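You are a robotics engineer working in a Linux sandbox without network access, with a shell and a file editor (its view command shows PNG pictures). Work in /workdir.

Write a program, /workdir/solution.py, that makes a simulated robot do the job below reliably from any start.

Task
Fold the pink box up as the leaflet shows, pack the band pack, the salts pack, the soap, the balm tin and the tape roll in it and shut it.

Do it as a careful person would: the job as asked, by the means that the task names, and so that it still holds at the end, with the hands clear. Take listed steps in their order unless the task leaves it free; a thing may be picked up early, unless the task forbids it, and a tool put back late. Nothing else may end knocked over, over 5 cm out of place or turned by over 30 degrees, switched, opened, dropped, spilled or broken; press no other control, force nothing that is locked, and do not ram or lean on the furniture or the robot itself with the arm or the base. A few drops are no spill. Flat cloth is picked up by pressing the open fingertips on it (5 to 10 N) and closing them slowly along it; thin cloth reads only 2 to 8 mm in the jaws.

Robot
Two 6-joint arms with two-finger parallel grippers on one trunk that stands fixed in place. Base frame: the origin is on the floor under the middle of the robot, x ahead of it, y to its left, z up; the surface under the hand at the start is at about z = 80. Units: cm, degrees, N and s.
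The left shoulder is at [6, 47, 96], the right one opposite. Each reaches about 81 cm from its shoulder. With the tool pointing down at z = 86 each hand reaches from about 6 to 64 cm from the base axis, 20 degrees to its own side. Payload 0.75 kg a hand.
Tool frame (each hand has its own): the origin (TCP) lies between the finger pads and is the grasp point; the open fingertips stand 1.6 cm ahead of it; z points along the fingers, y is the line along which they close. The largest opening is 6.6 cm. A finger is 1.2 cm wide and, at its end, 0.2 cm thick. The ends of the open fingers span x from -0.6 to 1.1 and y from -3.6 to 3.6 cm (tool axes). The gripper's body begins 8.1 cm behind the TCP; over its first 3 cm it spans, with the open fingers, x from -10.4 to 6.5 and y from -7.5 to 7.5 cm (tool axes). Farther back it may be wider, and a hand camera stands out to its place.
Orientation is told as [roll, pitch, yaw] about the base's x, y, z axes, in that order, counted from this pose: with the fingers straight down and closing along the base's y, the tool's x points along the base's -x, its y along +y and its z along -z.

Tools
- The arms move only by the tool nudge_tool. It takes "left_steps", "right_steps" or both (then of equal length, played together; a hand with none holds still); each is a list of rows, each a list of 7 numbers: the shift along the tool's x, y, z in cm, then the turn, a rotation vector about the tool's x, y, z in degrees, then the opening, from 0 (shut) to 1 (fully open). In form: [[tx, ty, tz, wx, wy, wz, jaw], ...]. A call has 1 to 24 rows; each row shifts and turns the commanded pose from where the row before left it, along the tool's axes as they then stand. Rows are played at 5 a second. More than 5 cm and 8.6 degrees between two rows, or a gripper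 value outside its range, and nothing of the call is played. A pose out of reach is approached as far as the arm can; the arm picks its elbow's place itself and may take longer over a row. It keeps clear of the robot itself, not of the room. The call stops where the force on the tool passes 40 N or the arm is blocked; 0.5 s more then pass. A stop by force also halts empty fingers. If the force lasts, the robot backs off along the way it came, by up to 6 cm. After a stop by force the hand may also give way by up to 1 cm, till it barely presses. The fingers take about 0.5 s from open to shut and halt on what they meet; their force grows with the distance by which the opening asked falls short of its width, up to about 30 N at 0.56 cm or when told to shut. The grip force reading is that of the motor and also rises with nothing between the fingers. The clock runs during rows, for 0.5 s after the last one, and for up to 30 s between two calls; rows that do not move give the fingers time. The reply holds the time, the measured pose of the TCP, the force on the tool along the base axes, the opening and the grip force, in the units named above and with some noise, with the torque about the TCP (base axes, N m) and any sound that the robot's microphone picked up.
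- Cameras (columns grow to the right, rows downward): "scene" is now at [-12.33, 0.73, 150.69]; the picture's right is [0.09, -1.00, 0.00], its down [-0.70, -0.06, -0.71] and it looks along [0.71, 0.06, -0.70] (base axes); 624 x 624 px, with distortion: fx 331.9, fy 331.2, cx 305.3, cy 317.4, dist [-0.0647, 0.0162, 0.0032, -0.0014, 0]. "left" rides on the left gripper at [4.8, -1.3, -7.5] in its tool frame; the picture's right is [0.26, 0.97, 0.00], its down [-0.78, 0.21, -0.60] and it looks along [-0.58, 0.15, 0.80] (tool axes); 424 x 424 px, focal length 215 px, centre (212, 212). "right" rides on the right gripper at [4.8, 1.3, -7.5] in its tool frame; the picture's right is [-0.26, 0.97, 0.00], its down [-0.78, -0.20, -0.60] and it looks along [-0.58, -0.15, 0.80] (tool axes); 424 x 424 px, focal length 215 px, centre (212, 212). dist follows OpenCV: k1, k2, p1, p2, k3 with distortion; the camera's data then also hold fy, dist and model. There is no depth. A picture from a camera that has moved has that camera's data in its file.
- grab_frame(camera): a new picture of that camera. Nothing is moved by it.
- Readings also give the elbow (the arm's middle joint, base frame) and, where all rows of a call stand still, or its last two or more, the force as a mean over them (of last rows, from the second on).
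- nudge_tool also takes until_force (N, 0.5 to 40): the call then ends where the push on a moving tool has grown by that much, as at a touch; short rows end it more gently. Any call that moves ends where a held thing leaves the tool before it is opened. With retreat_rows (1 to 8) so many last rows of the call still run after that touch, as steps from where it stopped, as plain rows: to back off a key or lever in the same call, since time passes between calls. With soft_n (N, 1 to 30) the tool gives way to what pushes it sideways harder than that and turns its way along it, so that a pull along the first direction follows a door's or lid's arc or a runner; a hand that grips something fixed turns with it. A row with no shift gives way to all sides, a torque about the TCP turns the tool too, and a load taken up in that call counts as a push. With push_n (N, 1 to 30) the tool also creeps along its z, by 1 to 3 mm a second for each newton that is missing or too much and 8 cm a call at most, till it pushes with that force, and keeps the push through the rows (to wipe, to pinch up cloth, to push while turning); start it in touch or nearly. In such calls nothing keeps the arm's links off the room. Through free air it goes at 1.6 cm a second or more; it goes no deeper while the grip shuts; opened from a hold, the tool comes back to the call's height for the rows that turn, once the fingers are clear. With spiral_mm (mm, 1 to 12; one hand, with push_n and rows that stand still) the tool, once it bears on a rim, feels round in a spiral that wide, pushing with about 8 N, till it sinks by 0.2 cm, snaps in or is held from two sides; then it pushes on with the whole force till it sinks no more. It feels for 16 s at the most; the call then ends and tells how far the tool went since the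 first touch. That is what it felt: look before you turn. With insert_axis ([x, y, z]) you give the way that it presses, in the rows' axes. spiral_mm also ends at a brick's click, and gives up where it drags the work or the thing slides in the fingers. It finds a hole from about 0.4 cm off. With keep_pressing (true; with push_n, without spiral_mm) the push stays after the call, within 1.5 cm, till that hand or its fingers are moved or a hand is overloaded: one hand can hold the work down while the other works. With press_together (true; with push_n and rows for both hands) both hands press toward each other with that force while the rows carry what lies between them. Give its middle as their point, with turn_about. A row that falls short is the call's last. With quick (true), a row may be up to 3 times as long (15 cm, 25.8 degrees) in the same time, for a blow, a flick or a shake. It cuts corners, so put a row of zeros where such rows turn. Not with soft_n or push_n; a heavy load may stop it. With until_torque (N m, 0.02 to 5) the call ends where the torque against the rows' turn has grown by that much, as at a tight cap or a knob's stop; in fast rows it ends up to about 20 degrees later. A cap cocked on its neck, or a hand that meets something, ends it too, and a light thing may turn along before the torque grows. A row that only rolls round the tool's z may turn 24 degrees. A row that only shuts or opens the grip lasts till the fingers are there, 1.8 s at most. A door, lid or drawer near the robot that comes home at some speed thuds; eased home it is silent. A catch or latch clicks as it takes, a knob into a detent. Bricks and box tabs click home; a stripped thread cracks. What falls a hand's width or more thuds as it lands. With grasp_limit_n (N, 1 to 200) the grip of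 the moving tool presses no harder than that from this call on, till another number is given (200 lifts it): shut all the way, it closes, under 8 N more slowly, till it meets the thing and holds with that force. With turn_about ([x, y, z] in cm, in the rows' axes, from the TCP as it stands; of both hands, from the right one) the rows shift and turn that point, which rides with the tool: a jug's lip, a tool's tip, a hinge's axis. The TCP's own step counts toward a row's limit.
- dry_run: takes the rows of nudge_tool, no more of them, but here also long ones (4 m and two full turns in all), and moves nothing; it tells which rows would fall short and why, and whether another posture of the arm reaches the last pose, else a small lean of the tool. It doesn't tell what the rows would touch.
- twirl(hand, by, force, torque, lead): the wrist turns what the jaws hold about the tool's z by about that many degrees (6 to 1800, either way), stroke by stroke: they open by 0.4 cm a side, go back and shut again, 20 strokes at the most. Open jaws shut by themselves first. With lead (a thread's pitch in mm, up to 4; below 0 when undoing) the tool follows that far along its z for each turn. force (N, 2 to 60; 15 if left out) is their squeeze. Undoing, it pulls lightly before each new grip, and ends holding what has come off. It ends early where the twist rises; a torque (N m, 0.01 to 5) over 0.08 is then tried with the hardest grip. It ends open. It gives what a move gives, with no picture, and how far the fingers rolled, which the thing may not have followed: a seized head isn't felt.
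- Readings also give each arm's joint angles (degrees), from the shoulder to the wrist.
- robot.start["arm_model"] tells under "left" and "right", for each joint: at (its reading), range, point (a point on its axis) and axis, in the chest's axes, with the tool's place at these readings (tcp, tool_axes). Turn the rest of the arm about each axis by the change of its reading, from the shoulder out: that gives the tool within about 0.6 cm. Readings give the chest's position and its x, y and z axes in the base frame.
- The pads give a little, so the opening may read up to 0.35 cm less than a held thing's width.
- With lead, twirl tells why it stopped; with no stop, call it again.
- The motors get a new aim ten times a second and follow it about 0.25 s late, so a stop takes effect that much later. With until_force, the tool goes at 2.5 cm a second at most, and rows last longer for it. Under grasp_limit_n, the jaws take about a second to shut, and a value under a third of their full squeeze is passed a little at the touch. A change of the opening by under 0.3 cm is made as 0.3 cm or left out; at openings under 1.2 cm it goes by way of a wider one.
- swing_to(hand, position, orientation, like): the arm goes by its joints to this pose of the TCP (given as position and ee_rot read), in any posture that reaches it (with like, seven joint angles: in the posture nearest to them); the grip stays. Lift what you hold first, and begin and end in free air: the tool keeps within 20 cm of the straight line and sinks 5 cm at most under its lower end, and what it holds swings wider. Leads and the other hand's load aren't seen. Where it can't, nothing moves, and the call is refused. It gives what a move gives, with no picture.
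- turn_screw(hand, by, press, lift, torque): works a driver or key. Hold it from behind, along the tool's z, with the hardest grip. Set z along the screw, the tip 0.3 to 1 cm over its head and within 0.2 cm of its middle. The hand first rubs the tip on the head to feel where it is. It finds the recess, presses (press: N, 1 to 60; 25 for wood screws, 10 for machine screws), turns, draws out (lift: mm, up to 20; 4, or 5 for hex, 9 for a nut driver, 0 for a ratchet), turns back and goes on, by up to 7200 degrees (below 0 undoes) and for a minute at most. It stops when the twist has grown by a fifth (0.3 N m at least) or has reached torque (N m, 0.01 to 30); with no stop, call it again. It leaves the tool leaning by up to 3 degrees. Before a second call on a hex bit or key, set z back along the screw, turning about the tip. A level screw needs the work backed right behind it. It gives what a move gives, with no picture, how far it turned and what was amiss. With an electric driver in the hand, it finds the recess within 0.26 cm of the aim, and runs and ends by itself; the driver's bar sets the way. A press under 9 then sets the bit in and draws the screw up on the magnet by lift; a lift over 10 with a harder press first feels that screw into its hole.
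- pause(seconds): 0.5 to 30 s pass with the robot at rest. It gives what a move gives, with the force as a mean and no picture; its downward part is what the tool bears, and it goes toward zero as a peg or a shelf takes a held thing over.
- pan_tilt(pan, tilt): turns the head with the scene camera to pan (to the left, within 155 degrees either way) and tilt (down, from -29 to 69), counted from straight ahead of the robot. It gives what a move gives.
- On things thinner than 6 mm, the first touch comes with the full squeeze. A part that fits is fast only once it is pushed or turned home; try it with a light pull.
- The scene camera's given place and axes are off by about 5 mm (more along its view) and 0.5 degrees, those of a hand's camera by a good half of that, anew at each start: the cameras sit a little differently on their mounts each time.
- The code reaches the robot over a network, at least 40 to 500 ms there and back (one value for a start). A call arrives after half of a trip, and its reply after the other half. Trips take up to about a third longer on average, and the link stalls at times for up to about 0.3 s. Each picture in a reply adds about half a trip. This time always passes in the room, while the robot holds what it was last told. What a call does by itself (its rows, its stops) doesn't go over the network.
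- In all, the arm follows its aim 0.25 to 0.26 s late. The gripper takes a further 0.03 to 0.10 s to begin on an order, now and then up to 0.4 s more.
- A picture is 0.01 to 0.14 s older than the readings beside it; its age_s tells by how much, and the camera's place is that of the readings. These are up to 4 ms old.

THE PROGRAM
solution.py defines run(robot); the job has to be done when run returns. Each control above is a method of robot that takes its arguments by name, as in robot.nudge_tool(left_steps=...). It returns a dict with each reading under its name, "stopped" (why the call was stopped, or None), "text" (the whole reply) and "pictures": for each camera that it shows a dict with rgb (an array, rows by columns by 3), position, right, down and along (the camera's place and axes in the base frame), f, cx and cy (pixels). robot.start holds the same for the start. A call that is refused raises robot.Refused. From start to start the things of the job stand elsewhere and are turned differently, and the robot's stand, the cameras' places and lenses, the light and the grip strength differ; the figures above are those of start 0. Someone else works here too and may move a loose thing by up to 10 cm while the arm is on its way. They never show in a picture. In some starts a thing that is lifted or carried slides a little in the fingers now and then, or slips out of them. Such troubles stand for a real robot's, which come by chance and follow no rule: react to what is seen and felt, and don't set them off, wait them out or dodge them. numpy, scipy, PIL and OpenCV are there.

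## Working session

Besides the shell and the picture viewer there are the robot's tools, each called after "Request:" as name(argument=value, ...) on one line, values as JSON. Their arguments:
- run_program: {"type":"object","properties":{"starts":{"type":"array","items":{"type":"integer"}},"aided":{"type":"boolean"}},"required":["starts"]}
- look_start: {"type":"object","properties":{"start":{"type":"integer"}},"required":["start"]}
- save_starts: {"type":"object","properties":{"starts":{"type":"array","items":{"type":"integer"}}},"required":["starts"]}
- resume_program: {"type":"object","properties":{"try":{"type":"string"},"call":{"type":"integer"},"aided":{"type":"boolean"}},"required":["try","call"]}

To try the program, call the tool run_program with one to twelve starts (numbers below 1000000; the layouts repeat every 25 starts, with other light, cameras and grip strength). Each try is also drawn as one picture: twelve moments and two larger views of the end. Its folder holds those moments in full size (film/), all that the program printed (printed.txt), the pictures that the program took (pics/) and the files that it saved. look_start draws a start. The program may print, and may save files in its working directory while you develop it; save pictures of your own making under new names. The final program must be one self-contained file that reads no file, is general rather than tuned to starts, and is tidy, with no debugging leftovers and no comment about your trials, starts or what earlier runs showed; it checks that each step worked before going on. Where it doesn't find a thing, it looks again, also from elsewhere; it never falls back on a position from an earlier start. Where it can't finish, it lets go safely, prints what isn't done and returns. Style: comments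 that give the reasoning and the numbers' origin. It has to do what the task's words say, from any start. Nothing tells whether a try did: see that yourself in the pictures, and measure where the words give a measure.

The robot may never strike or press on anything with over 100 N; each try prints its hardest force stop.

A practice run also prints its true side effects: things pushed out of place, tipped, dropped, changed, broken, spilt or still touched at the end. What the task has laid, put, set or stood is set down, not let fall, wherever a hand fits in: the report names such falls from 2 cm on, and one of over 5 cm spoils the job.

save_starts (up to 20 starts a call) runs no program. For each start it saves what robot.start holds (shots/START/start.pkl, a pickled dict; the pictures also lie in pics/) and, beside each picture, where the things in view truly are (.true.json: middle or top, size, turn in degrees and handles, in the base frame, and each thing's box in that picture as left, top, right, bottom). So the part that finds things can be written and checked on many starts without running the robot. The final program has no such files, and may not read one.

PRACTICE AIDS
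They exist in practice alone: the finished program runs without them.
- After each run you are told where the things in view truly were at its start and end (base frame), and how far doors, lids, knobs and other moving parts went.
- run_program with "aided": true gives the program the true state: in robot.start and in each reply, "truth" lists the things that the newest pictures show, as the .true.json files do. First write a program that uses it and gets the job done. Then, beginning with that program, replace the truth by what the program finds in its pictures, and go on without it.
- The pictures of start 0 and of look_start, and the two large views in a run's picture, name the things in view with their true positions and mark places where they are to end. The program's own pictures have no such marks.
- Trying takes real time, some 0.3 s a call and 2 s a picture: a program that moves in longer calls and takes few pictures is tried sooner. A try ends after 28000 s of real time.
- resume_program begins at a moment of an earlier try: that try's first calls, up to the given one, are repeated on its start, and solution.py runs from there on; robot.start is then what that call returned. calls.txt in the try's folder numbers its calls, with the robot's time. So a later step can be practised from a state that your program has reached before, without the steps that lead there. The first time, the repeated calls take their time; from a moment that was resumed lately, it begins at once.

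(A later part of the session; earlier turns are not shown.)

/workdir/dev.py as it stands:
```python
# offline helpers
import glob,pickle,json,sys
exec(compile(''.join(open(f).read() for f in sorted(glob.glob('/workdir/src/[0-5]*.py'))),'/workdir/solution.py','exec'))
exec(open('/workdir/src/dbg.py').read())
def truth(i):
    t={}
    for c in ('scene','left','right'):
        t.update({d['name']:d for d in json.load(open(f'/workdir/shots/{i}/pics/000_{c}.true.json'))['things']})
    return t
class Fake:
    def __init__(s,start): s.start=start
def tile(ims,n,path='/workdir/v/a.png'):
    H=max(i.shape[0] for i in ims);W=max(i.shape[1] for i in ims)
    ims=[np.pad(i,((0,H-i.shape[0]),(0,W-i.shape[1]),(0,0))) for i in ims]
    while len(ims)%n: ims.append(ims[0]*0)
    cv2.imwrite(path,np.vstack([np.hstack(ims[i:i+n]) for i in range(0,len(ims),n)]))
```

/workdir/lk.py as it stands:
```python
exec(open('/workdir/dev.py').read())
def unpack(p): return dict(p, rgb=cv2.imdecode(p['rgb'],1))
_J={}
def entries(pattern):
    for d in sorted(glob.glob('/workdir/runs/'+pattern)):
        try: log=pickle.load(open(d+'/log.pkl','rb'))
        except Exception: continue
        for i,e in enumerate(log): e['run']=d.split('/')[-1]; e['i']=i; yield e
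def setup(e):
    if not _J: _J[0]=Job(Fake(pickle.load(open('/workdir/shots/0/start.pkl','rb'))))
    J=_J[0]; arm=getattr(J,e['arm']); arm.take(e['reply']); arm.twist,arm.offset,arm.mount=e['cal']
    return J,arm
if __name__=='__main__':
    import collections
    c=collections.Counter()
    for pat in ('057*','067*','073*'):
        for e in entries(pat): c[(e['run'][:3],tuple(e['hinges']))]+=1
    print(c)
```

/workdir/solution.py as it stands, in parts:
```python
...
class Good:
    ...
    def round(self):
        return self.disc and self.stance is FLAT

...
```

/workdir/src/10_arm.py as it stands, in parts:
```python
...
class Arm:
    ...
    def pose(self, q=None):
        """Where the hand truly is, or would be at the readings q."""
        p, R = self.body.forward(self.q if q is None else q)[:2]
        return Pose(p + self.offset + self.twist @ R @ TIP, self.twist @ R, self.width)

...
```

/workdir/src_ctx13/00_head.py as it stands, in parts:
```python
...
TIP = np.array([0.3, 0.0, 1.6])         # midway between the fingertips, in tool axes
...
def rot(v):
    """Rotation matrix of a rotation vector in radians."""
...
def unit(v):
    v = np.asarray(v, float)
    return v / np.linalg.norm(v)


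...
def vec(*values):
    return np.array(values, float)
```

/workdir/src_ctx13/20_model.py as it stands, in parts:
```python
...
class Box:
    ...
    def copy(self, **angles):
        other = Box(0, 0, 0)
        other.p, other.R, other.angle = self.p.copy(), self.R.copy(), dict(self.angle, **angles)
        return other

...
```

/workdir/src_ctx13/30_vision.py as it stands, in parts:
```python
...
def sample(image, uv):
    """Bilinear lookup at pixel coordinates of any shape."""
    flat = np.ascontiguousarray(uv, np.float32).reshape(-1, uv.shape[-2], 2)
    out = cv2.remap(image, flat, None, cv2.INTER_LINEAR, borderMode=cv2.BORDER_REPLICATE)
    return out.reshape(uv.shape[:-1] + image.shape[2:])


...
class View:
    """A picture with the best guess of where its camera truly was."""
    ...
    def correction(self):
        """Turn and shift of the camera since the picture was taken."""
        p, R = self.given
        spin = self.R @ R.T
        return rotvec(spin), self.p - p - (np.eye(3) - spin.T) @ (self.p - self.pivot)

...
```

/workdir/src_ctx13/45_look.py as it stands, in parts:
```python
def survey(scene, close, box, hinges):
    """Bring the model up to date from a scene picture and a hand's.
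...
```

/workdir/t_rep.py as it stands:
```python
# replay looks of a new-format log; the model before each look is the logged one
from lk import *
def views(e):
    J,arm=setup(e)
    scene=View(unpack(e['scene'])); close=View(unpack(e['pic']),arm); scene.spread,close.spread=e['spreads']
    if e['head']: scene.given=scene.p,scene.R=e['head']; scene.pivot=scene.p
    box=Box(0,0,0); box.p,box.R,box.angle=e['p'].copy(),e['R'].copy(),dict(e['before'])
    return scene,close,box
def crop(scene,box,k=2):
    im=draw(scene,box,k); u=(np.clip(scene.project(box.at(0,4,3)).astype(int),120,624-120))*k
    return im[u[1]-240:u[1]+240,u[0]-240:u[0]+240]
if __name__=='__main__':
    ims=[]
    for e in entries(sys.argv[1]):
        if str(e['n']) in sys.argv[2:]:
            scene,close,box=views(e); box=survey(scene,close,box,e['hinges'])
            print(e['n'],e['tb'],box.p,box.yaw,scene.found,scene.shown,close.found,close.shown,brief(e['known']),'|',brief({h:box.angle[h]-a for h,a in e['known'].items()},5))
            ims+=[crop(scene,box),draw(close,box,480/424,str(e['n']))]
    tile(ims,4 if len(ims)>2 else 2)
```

View /workdir/v/a.png

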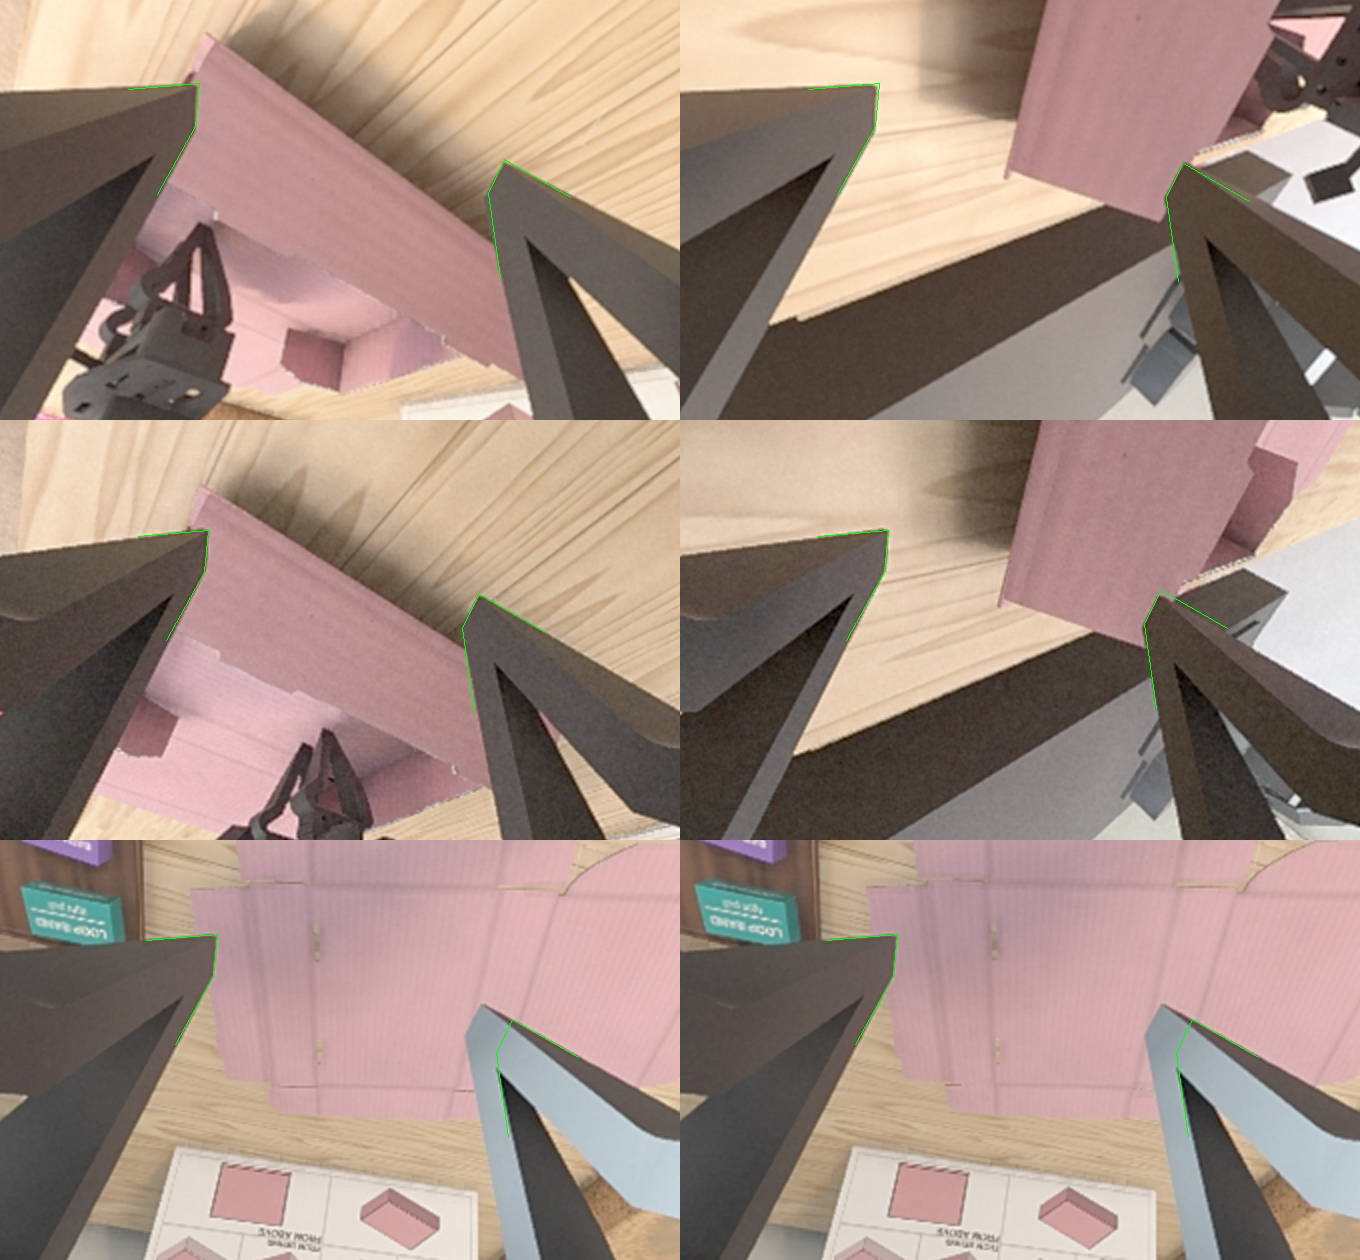

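```bash
cd /workdir && cat > t_mount3.py <<'E'
from lk import *
import collections
from multiprocessing import Pool
outlines = np.array(([(104, 151.3), (139.2, 148.2), (137.3, 169.5), (118.3, 203.5)],[(277.5, 242.6), (271.5, 200.6), (279.6, 183.6), (312.6, 202.6)]))
shifts = np.stack(np.meshgrid(*[np.arange(-22, 22.1, 0.5)] * 2), -1)
def maps(a):
    rgb,name=a
    v=View(dict(rgb=rgb,f=215,cx=212,cy=212,position=[0,0,0],right=[1,0,0],down=[0,1,0],along=[0,0,1]))
    log = v.log if name == "left" else v.log[:, ::-1].copy()
    out=np.zeros((4,2)+shifts.shape[:2])
    for f,outline in enumerate(outlines):
        for a, b in zip(outline[:-1], outline[1:]):
            n = unit(vec(b[1] - a[1], a[0] - b[0])); uv = shifts[:, :, None] + np.linspace(a, b, 14)[2:-2]
            d=sample(log, uv + n) - sample(log, uv - n)
            out[0,f]+=d.mean((-1,-2))
            out[1,f]+=np.sqrt(np.linalg.norm(d,axis=-1)).mean(-1)
            out[2,f]+=np.log(np.linalg.norm(d,axis=-1)+0.05).mean(-1)
            out[3,f]+=np.log(np.maximum(d.max(-1),0.3*np.abs(d).max(-1))+0.05).mean(-1)
    return out
jobs=[];keys=[]
for pat in ('08[0-2]*',):
    cnt=collections.Counter()
    for e in entries(pat):
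        k=(e['run'],e['arm'])
        if e['reply'][e['arm']+'_grip_width']<6.4 or cnt[k]>=10: continue
        if not cnt[k]: jobs.append((cv2.imread('runs/%s/pics/000_%s.png'%k)[...,::-1].copy(),k[1])); keys.append(k)
        cnt[k]+=1; jobs.append((unpack(e['pic'])['rgb'],k[1])); keys.append(k)
M=Pool(8).map(maps,jobs)
G=collections.defaultdict(list)
for k,m in zip(keys,M): G[k].append(m)
S=shifts.reshape(-1,2); bad=np.zeros((4,3)); tot=0
for k,ms in G.items():
    ms=np.array(ms); ms=ms.reshape(len(ms),4,2,-1)
    ref=S[ms[:,3].sum(0).argmax(-1)]
    one=np.abs(S[ms.argmax(-1)]-ref).max((-1,-2)); cum=np.abs(S[ms.cumsum(0).argmax(-1)]-ref).max((-1,-2))
    bad[:,0]+=(one>3).sum(0); bad[:,1]+=(one[0]>3); bad[:,2]+=(cum[1:]>3).sum(0); tot+=len(ms)
    if (one[0]>2).any() or (cum[:,3]>2).any(): print(k,ref.ravel(),'start',one[0],'cum3',cum[:,3])
print(tot,len(G)); print(bad)
E
python3 t_mount3.py
```

```text
('080_start103', 'right') [11.5  2.  14.5  1. ] start [16.   0.5  0.5  0.5] cum3 [0.5 0.5 0.5 0.5 0.5 0. ]
('081_start103', 'right') [12.   2.5 14.   1.5] start [15.5  1.   1.   1. ] cum3 [1.  0.5 1.  0.5 0. ]
('082_start111', 'right') [ 0.  -7.  11.5 -2. ] start [2. 2. 2. 2.] cum3 [2.  2.  2.5 0.5 0.  0.  0.  0.  0. ]
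('082_start114', 'right') [-4.5 -7.5  2.5 -6.5] start [29.   0.5  0.5  0.5] cum3 [0.5 0.5 0. ]
('082_start119', 'left') [ 8.5 -1.   1.  -3. ] start [16.5 16.5 16.5  0.5] cum3 [0.5 0.5 0.5 0.5 0.5 0.  0.  0.  0.  0.  0. ]
578 71
[[93.  4.  3.]
 [41.  1.  1.]
 [21.  1.  1.]
 [39.  0.  0.]]
```

```bash
cd /workdir && sed -n 137,354p src/30_vision.py
```

```text
# ---------------------------------------------------------------- fitting the model

def edge_samples():
    """Points along the panels' edges: panel, place, direction, normal, and the panel that hinges there."""
    rows, names = [], list(PANELS)
    for k, panel in enumerate(PANELS.values()):
        edges = [(k, *cut, 0) for cut in panel.cuts]
        if panel.parent:
            a, b, out = *panel.outline[:2], panel.out[:2]
            edges += [(k, a, b, -out, k), (names.index(panel.parent), a, b, out, k)]
        for owner, a, b, n, hinge in edges:
            length = np.linalg.norm(b - a)
            count = round(length / (1.4 if length > 8 else 0.8)) if length > 1 else 0
            rows += [(owner, *(a + (b - a) * (i + 0.5) / count), *unit(b - a), *n, hinge)
                     for i in range(count)]
    return np.array(rows)


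SAMPLES = edge_samples()


def lineage(name):
    return [] if name == "floor" else [name] + lineage(PANELS[name].parent)


MOVED_BY = np.array([[hinge in lineage(name) for hinge in HINGES] for name in PANELS])


def moved_by(hinges):
    return MOVED_BY[:, [HINGES.index(h) for h in hinges]].any(1)


def covered(points, owner, eye, frames):
    """Which points another panel hides from the eye."""
    out = np.zeros(len(points), bool)
    for k, (name, panel) in enumerate(PANELS.items()):
        R, t = frames[name]
        e, local = (eye - t) @ R, (points - t) @ R
        face = CARD if e[2] > CARD / 2 else 0.0
        behind = (face - local[:, 2]) * np.sign(e[2] - face) > 0.12
        f = (e[2] - face) / np.where(behind, e[2] - local[:, 2], 1.0)
        hit = e[:2] + f[:, None] * (local[:, :2] - e[:2])
        sides = np.roll(panel.hull, -1, 0) - panel.hull
        d = hit[:, None] - panel.hull
        within = (sides[:, 0] * d[..., 1] - sides[:, 1] * d[..., 0]) / np.hypot(*sides.T)
        out |= behind & (within.min(1) > -0.05) & (owner != k)
    return out


class Edges:
    """The model's edges as one view should see them; only picks some of the panels."""

    def __init__(self, view, box, only=None):
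        frames = box.frames()
        samples = SAMPLES if only is None else SAMPLES[only[SAMPLES[:, 0].astype(int)]]
        owner, hinge = samples[:, 0].astype(int), samples[:, 7].astype(int)
        Rs = np.array([frames[name][0] for name in PANELS])[owner]
        ts = np.array([frames[name][1] for name in PANELS])[owner]
        middle, along, out = (np.einsum("nij,nj->ni", Rs[:, :, :2], samples[:, k:k + 2]) for k in (1, 3, 5))
        # At a fold the outer faces run on a little, round the corner.
        angle = np.array([box.angle.get(name, 0.0) for name in PANELS])[hinge]
        middle += ts + CARD / 2 * (Rs[:, :, 2] + np.sin(np.radians(angle))[:, None] / 2 * out)
        sight = (view.p - middle) / np.linalg.norm(view.p - middle, axis=1)[:, None]
        facing = (sight * Rs[:, :, 2]).sum(1)
        head_on = (sight * out).sum(1) > 2 * np.abs(facing)
        along, out = ((view.project(middle + 0.05 * v) - view.project(middle)) / 0.05 for v in (along, out))
        stretch = np.linalg.norm(along, axis=1)         # pixels a cm, along the edge
        along /= stretch[:, None] + 1e-9
        normal = np.c_[along[:, 1], -along[:, 0]]
        scale = (normal * out).sum(1)                   # and across it
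        normal *= np.where(scale < 0, -1, 1)[:, None]
        # What shows is the outline of the face that is turned to the camera. Of a panel
        # seen edge-on it is the cut, which is zigzagged where it runs across the flutes.
        fluted = (hinge == 0) & head_on & (np.abs(samples[:, 4]) > 0.7) & (stretch > 8)
        points = middle + (np.sign(facing) * ~fluted)[:, None] * CARD / 2 * Rs[:, :, 2]
        uv = view.project(points)
        # From inside a crease is a line on the card; from outside, well bent, it is an edge.
        crease = (hinge == owner) & (hinge > 0) & (facing > 0) & (np.abs(angle) < 100) & (np.abs(scale) > 2)
        keep = (hinge == 0) | crease | (facing < -0.1) & (angle > 35)
        keep &= view.inside(uv) & (view.depth(points) > 3) & (stretch > 1.2)
        keep[keep] = ~covered(points[keep], owner[keep], view.p, frames)
        self.view, self.frames = view, frames
        self.owner, self.crease, self.fluted = owner[keep], crease[keep], fluted[keep]
        self.points, self.uv, self.scale = points[keep], uv[keep], np.abs(scale[keep])
        self.along, self.normal, self.angle = along[keep], normal[keep], angle[keep]

    def response(self, offsets):
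        """How much the picture looks like each edge (0 to 1), at offsets across it."""
        view = self.view
        uv = self.uv[:, None] + offsets[None, :, None] * self.normal[:, None]
        n, t = self.normal[:, None], self.along[:, None]

        def strip(image, across):
            return sum(sample(image, uv + across * n + k * t) for k in (-2.0, 0.0, 2.0)) / 3

        # A cut edge has card on its inner side and something else, or other light, beyond.
        pink_in, pink_out = strip(view.pink, -1.3), strip(view.pink, 1.3)
        step = strip(view.light, -1.1) - strip(view.light, 1.1)
        value = np.maximum(pink_in - pink_out, 0) / 0.25 + np.abs(step) / 0.12
        value *= np.clip((strip(view.pink, -2.5) - 0.05) / 0.15, 0, 1)
        # A crease is a faint dark band about half a centimetre wide.
        half = np.clip(0.42 * self.scale, 2, 9)[:, None, None]
        band = (strip(view.light, -half) + strip(view.light, half)) / 2 - strip(view.light, 0)
        fold = np.maximum(band, 0) / 0.03 * (np.minimum(pink_in, pink_out) > 0.15)
        value[self.crease] = fold[self.crease]
        if self.fluted.any():
            f = self.fluted
            lines = np.array([[sample(view.light, uv[f] + across * n[f] + k * t[f])
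                               for k in np.arange(-7.5, 8, 2.5)] for across in (-1.5, 0.0, 1.5)])
            value[f] = np.maximum(np.abs(np.diff(lines, 2, axis=1)).mean((0, 1)) - 0.02, 0) / 0.04
        known = view.inside(uv) & (sample(view.hidden, uv) == 0)
        return value / (1 + value) * known, known

    def by_motion(self):
        """Pixels across each edge for a cm of motion of its point, along the base axes."""
        return np.stack([((self.view.project(self.points + 0.01 * e) - self.uv)
                          * self.normal).sum(1) / 0.01 for e in np.eye(3)], 1)


def fit(views, box, loose=None, slide=0.5, spin=1.5, lift=0.0, reach=(12, 7, 4, 2.5, 2.5), only=None):
    """Move the model, and correct the cameras, till its edges lie on those of the pictures.

    loose gives the creases that may have changed, each with its spread in degrees; slide
    (cm), spin and lift (degrees) are the spreads of the box's pose. Returns the new box,
    with box.found, the share of each panel's edges in view that was found, and
    box.spread, what is left of the creases' spreads.
    """
    loose = loose or {}
    before, box = box, box.copy()
    free = [h for h in HINGES if h in loose]
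    spreads = [[math.radians(lift) + 1e-5] * 2 + [math.radians(spin) + 1e-5]
               + [slide + 1e-4] * 2 + [0.2 * lift + 1e-4], np.radians([loose[h] for h in free])]
    spreads = np.concatenate(spreads + [view.spread for view in views])
    first = 6 + len(free)
    for widest in reach:
        rows, misses, weights, owners, widths, sources = [], [], [], [], [], []
        for k, view in enumerate(views):
            # Beside a hand's close view, the scene camera only holds the box in its place.
            width = widest if view.arm or len(views) == 1 else 2.0
            offsets = np.linspace(-width, width, int(min(61, 6 * width + 1)) | 1)
            edges = Edges(view, box, only)
            if not len(edges.uv):
                continue
            value, known = edges.response(offsets)
            peak = np.zeros_like(known)
            peak[:, 1:-1] = ((value[:, 1:-1] >= value[:, :-2]) & (value[:, 1:-1] > value[:, 2:])
                             & known[:, :-2] & known[:, 2:])
            liked = value * peak * np.exp(-0.5 * (offsets / width) ** 2)
            best, i = liked.argmax(1), np.arange(len(value))
            a, b, c = (value[i, np.clip(best + d, 0, len(offsets) - 1)] for d in (-1, 0, 1))
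            fine = np.clip(0.5 * (a - c) / np.minimum(a - 2 * b + c, -1e-6), -0.5, 0.5)
            weight = np.clip((b * peak[i, best] - 0.25) / 0.3, 0, 1)
            weight *= np.where(edges.crease, np.where(np.abs(edges.angle) < 20, 0.5, 0.15), 1.0)
            g = edges.by_motion()
            J = np.zeros((len(g), len(spreads)))
            J[:, :3], J[:, 3:6] = np.cross(edges.points - box.p, g), g
            for j, hinge in enumerate(free):
                R, t = edges.frames[hinge]
                panel = PANELS[hinge]
                J[:, 6 + j] = (np.cross(edges.points - R @ panel.pivot - t, g) @ (R @ panel.axis)
                               * MOVED_BY[edges.owner, HINGES.index(hinge)])
            J[:, first + 6 * k:first + 6 * k + 6] = -np.c_[np.cross(edges.points - view.pivot, g), g]
            shown = known[:, len(offsets) // 2] | (weight > 0)
            rows.append(J[shown])
            misses.append((offsets[best] + fine * (offsets[1] - offsets[0]))[shown])
            weights.append(weight[shown])
            owners.append(np.where(edges.crease, -1, edges.owner)[shown])
            widths.append(np.full(shown.sum(), width))
            sources.append(np.full(shown.sum(), k))
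        if not rows:
            raise Trouble("the box is out of sight")
        J, miss, weight, owner, width, source = map(np.concatenate, (rows, misses, weights, owners, widths, sources))
        gone = np.concatenate([rotvec(box.R @ before.R.T), box.p - before.p,
                               np.radians([box.angle[h] - before.angle[h] for h in free])]
                              + [np.concatenate(view.correction()) for view in views])
        d = np.zeros(len(spreads))
        for tight in (1.0, 0.7, 0.5, 0.35, 0.3, 0.3):
            # Neighbouring samples err alike, so each counts as if it were 2 px off.
            w = weight / (1 + ((miss - J @ d) / (tight * width)) ** 2) ** 2 / np.maximum(2, width / 3) ** 2
            H = (J.T * w) @ J + np.diag(spreads ** -2.0)
            d = np.linalg.solve(H, (J.T * w) @ miss - gone / spreads ** 2)
        box.R, box.p = rot(d[:3]) @ box.R, box.p + d[3:6]
        for j, hinge in enumerate(free):
            box.angle[hinge] += math.degrees(d[6 + j])
        for k, view in enumerate(views):
            view.shift(*d[first + 6 * k:first + 6 * k + 6].reshape(2, 3))
    good = (weight > 0) & (np.abs(miss - J @ d) < 1.5)
    box.found = {name: (int(good[owner == k].sum()), int((owner == k).sum()))
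                 for k, name in enumerate(PANELS)}
    box.quality = float(good.mean()) if len(good) else 0.0
    box.count = int(good.sum())
    for k, view in enumerate(views):
        view.found, view.shown = int(good[source == k].sum()), int((source == k).sum())
    left = np.degrees(np.sqrt(np.diag(np.linalg.inv(H))))
    box.spread = dict(zip(free, left[6:first]))
    return box


def likeness(views, box, only):
    """How well the pictures bear out the edges of some panels: found ones count for, missing ones against."""
    total = 0.0
    for view in views:
        edges = Edges(view, box, only)
        if len(edges.uv):
            offsets = np.linspace(-1, 1, 5) * (3.0 if view.arm else 1.0)
            value, known = edges.response(offsets)
            value = (value * vec(0.8, 0.95, 1, 0.95, 0.8)).max(1)
            total += ((value - 0.42) * known[:, 2] * np.where(edges.crease, 0.2, 1.0)).sum()
    return total


def scan(views, box, hinge, angles, unsure=()):
    """The likeliest of some angles of a crease."""
    only = MOVED_BY[:, HINGES.index(hinge)] & ~moved_by(unsure)
    return max(angles, key=lambda a: likeness(views, box.copy(**{hinge: a}), only))
```

```bash
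cd /workdir && cat > t_r.py <<'E'
from t_rep import *
import collections
cnt=collections.Counter()
for e in entries(sys.argv[1]):
    if e['arm']!='right' or cnt[e['run']]>=int(sys.argv[2]): continue
    cnt[e['run']]+=1
    out=[]
    for true in (0,1):
        scene,close,box=views(e); p0=close.arm.pose()
        if true: box.angle.update(e['known'])
        b=survey(scene,close,box,e['hinges'])
        spin=close.correction()[0]; tip=close.pivot+rot(spin)@p0.R@TIP
        out.append('%s %s h%d/%d f%d t%d'%((tip-p0.tip).round(1),np.degrees(spin).round(1),close.found,close.shown,b.angle['front'],b.angle['top']))
    print(e['run'][-3:],e['n'],' | '.join(out))
E
python3 t_r.py '082*' 3
```

```text
102 367 [-0.  -0.1 -0.2] [ 0.2  0.9 -0.8] h87/105 f48 t77 | [-0.  -0.1 -0.2] [ 0.1  0.8 -0.8] h88/105 f49 t73
102 370 [ 0.1 -0.2  0.1] [ 0.2 -0.8  0.3] h48/66 f48 t78 | [0.1 0.  0. ] [ 0.3 -0.2 -0. ] h48/64 f48 t73
102 432 [-0.  -0.1 -0.1] [ 0.2  0.1 -0.1] h64/88 f54 t84 | [ 0.  -0.2  0. ] [ 0.1 -0.  -0.9] h90/103 f54 t59
104 356 [-0.1 -0.1 -0. ] [ 0.8 -0.1 -0.7] h86/93 f46 t79 | [-0.1 -0.   0.1] [ 0.6 -0.  -0.7] h82/87 f48 t73
104 359 [ 0.   0.1 -0. ] [ 0.2  0.5 -0.1] h41/53 f47 t79 | [-0.   0.   0.1] [-0.   0.2  0. ] h43/48 f48 t73
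105 373 [-0.  -0.1 -0.1] [-0.3 -0.9  0.4] h86/104 f43 t73 | [ 0. -0. -0.] [-0.6 -1.1  0.5] h92/105 f46 t68
105 376 [ 0.   0.  -0.1] [0.  0.1 0.6] h30/39 f43 t73 | [-0.   0.1  0.1] [-0.2 -0.1  0.6] h35/48 f46 t68
111 375 [-0.2 -0.1 -0. ] [ 0.9  2.8 -5.1] h88/102 f39 t81 | [-0.2 -0.2 -0. ] [ 1.   2.8 -5. ] h88/103 f39 t80
111 379 [0.1 0.1 0.2] [ 0.6 -0.5 -0.5] h23/31 f39 t81 | [0.1 0.1 0.2] [ 0.7 -0.4 -0.6] h23/31 f37 t80
111 408 [0.  0.  0.1] [-0.2 -0.2 -0.3] h25/32 f41 t82 | [ 0. -0. -0.] [ 0.2  0.  -0.3] h24/32 f39 t82
114 349 [-0.1 -0.   0.1] [ 1.6  1.4 -2.5] h87/101 f38 t79 | [-0.1 -0.   0.1] [ 1.6  1.4 -2.5] h87/101 f38 t78
114 353 [0.1 0.2 0.1] [0.7 0.2 0.5] h31/43 f37 t79 | [0.1 0.2 0.1] [0.6 0.1 0.4] h33/44 f37 t78
115 367 [ 0.  -0.3 -0.3] [-2.1 -2.2 -0.3] h86/97 f44 t81 | [ 0.1 -0.2 -0.2] [-2.3 -2.4 -0.3] h88/95 f46 t72
115 370 [ 0.1  0.  -0.1] [ 0.5  0.3 -0.7] h28/41 f44 t80 | [0.1 0.  0. ] [ 0.2 -0.2 -0.5] h28/33 f44 t71
116 371 [ 0.1 -0.2 -0.2] [-2.3 -1.7  0.2] h84/96 f47 t81 | [ 0.  -0.1 -0.1] [-2.5 -2.   0.3] h79/93 f49 t75
116 374 [ 0.1 -0.1 -0.2] [ 0.3 -0.9 -0.7] h31/51 f47 t80 | [ 0.2 -0.1 -0.1] [ 0.1 -1.1 -0.8] h35/52 f48 t74
117 355 [-0.   0.3  0.2] [ 4.8 -0.9  0.4] h83/102 f44 t76 | [-0.   0.4  0.2] [ 4.6 -1.1  0.4] h81/103 f45 t72
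117 358 [-0.   0.2  0.1] [-0.8  0.2  1.4] h43/72 f43 t77 | [-0.1  0.2  0.3] [-1.4  0.2  1.4] h50/75 f45 t73
117 392 [-0.   0.3  0.4] [-1.3  0.5  0.1] h65/83 f50 t78 | [0.  0.2 0.3] [-1.1  0.5  0.1] h60/80 f51 t84
118 371 [-0.1 -0.1 -0.1] [-1.1 -1.8 -1.4] h83/92 f44 t79 | [-0.1 -0.2 -0.1] [-0.9 -1.7 -1.4] h79/91 f44 t72
118 374 [-0.1 -0.  -0.1] [-0.5  0.5  0.6] h31/39 f44 t78 | [-0.1 -0.1 -0.1] [-0.5  0.3  0.5] h30/38 f44 t72
118 754 [-0.  -0.1 -0. ] [ 0.2 -0.   0.2] h146/175 f88 t84 | [-0.1 -0.1 -0.1] [ 0.3 -0.1  0.2] h161/192 f89 t92
120 356 [0. 0. 0.] [ 0.9 -1.5  2.9] h80/99 f41 t82 | [0.  0.2 0.3] [ 0.3 -1.5  2.8] h82/98 f45 t72
120 359 [ 0.1  0.1 -0.2] [-0.   0.5  0. ] h17/32 f41 t81 | [0.1 0.2 0.1] [-0.2  0.1  0.2] h22/37 f45 t72
122 374 [0. 0. 0.] [-0.8 -0.1  1.8] h90/110 f44 t80 | [-0. -0. -0.] [-0.8 -0.2  1.9] h89/107 f45 t71
122 377 [ 0.1  0.  -0. ] [ 0.1  0.5 -0.7] h33/58 f45 t80 | [ 0.2  0.1 -0.1] [-0.   0.2 -0.2] h38/55 f46 t71
```

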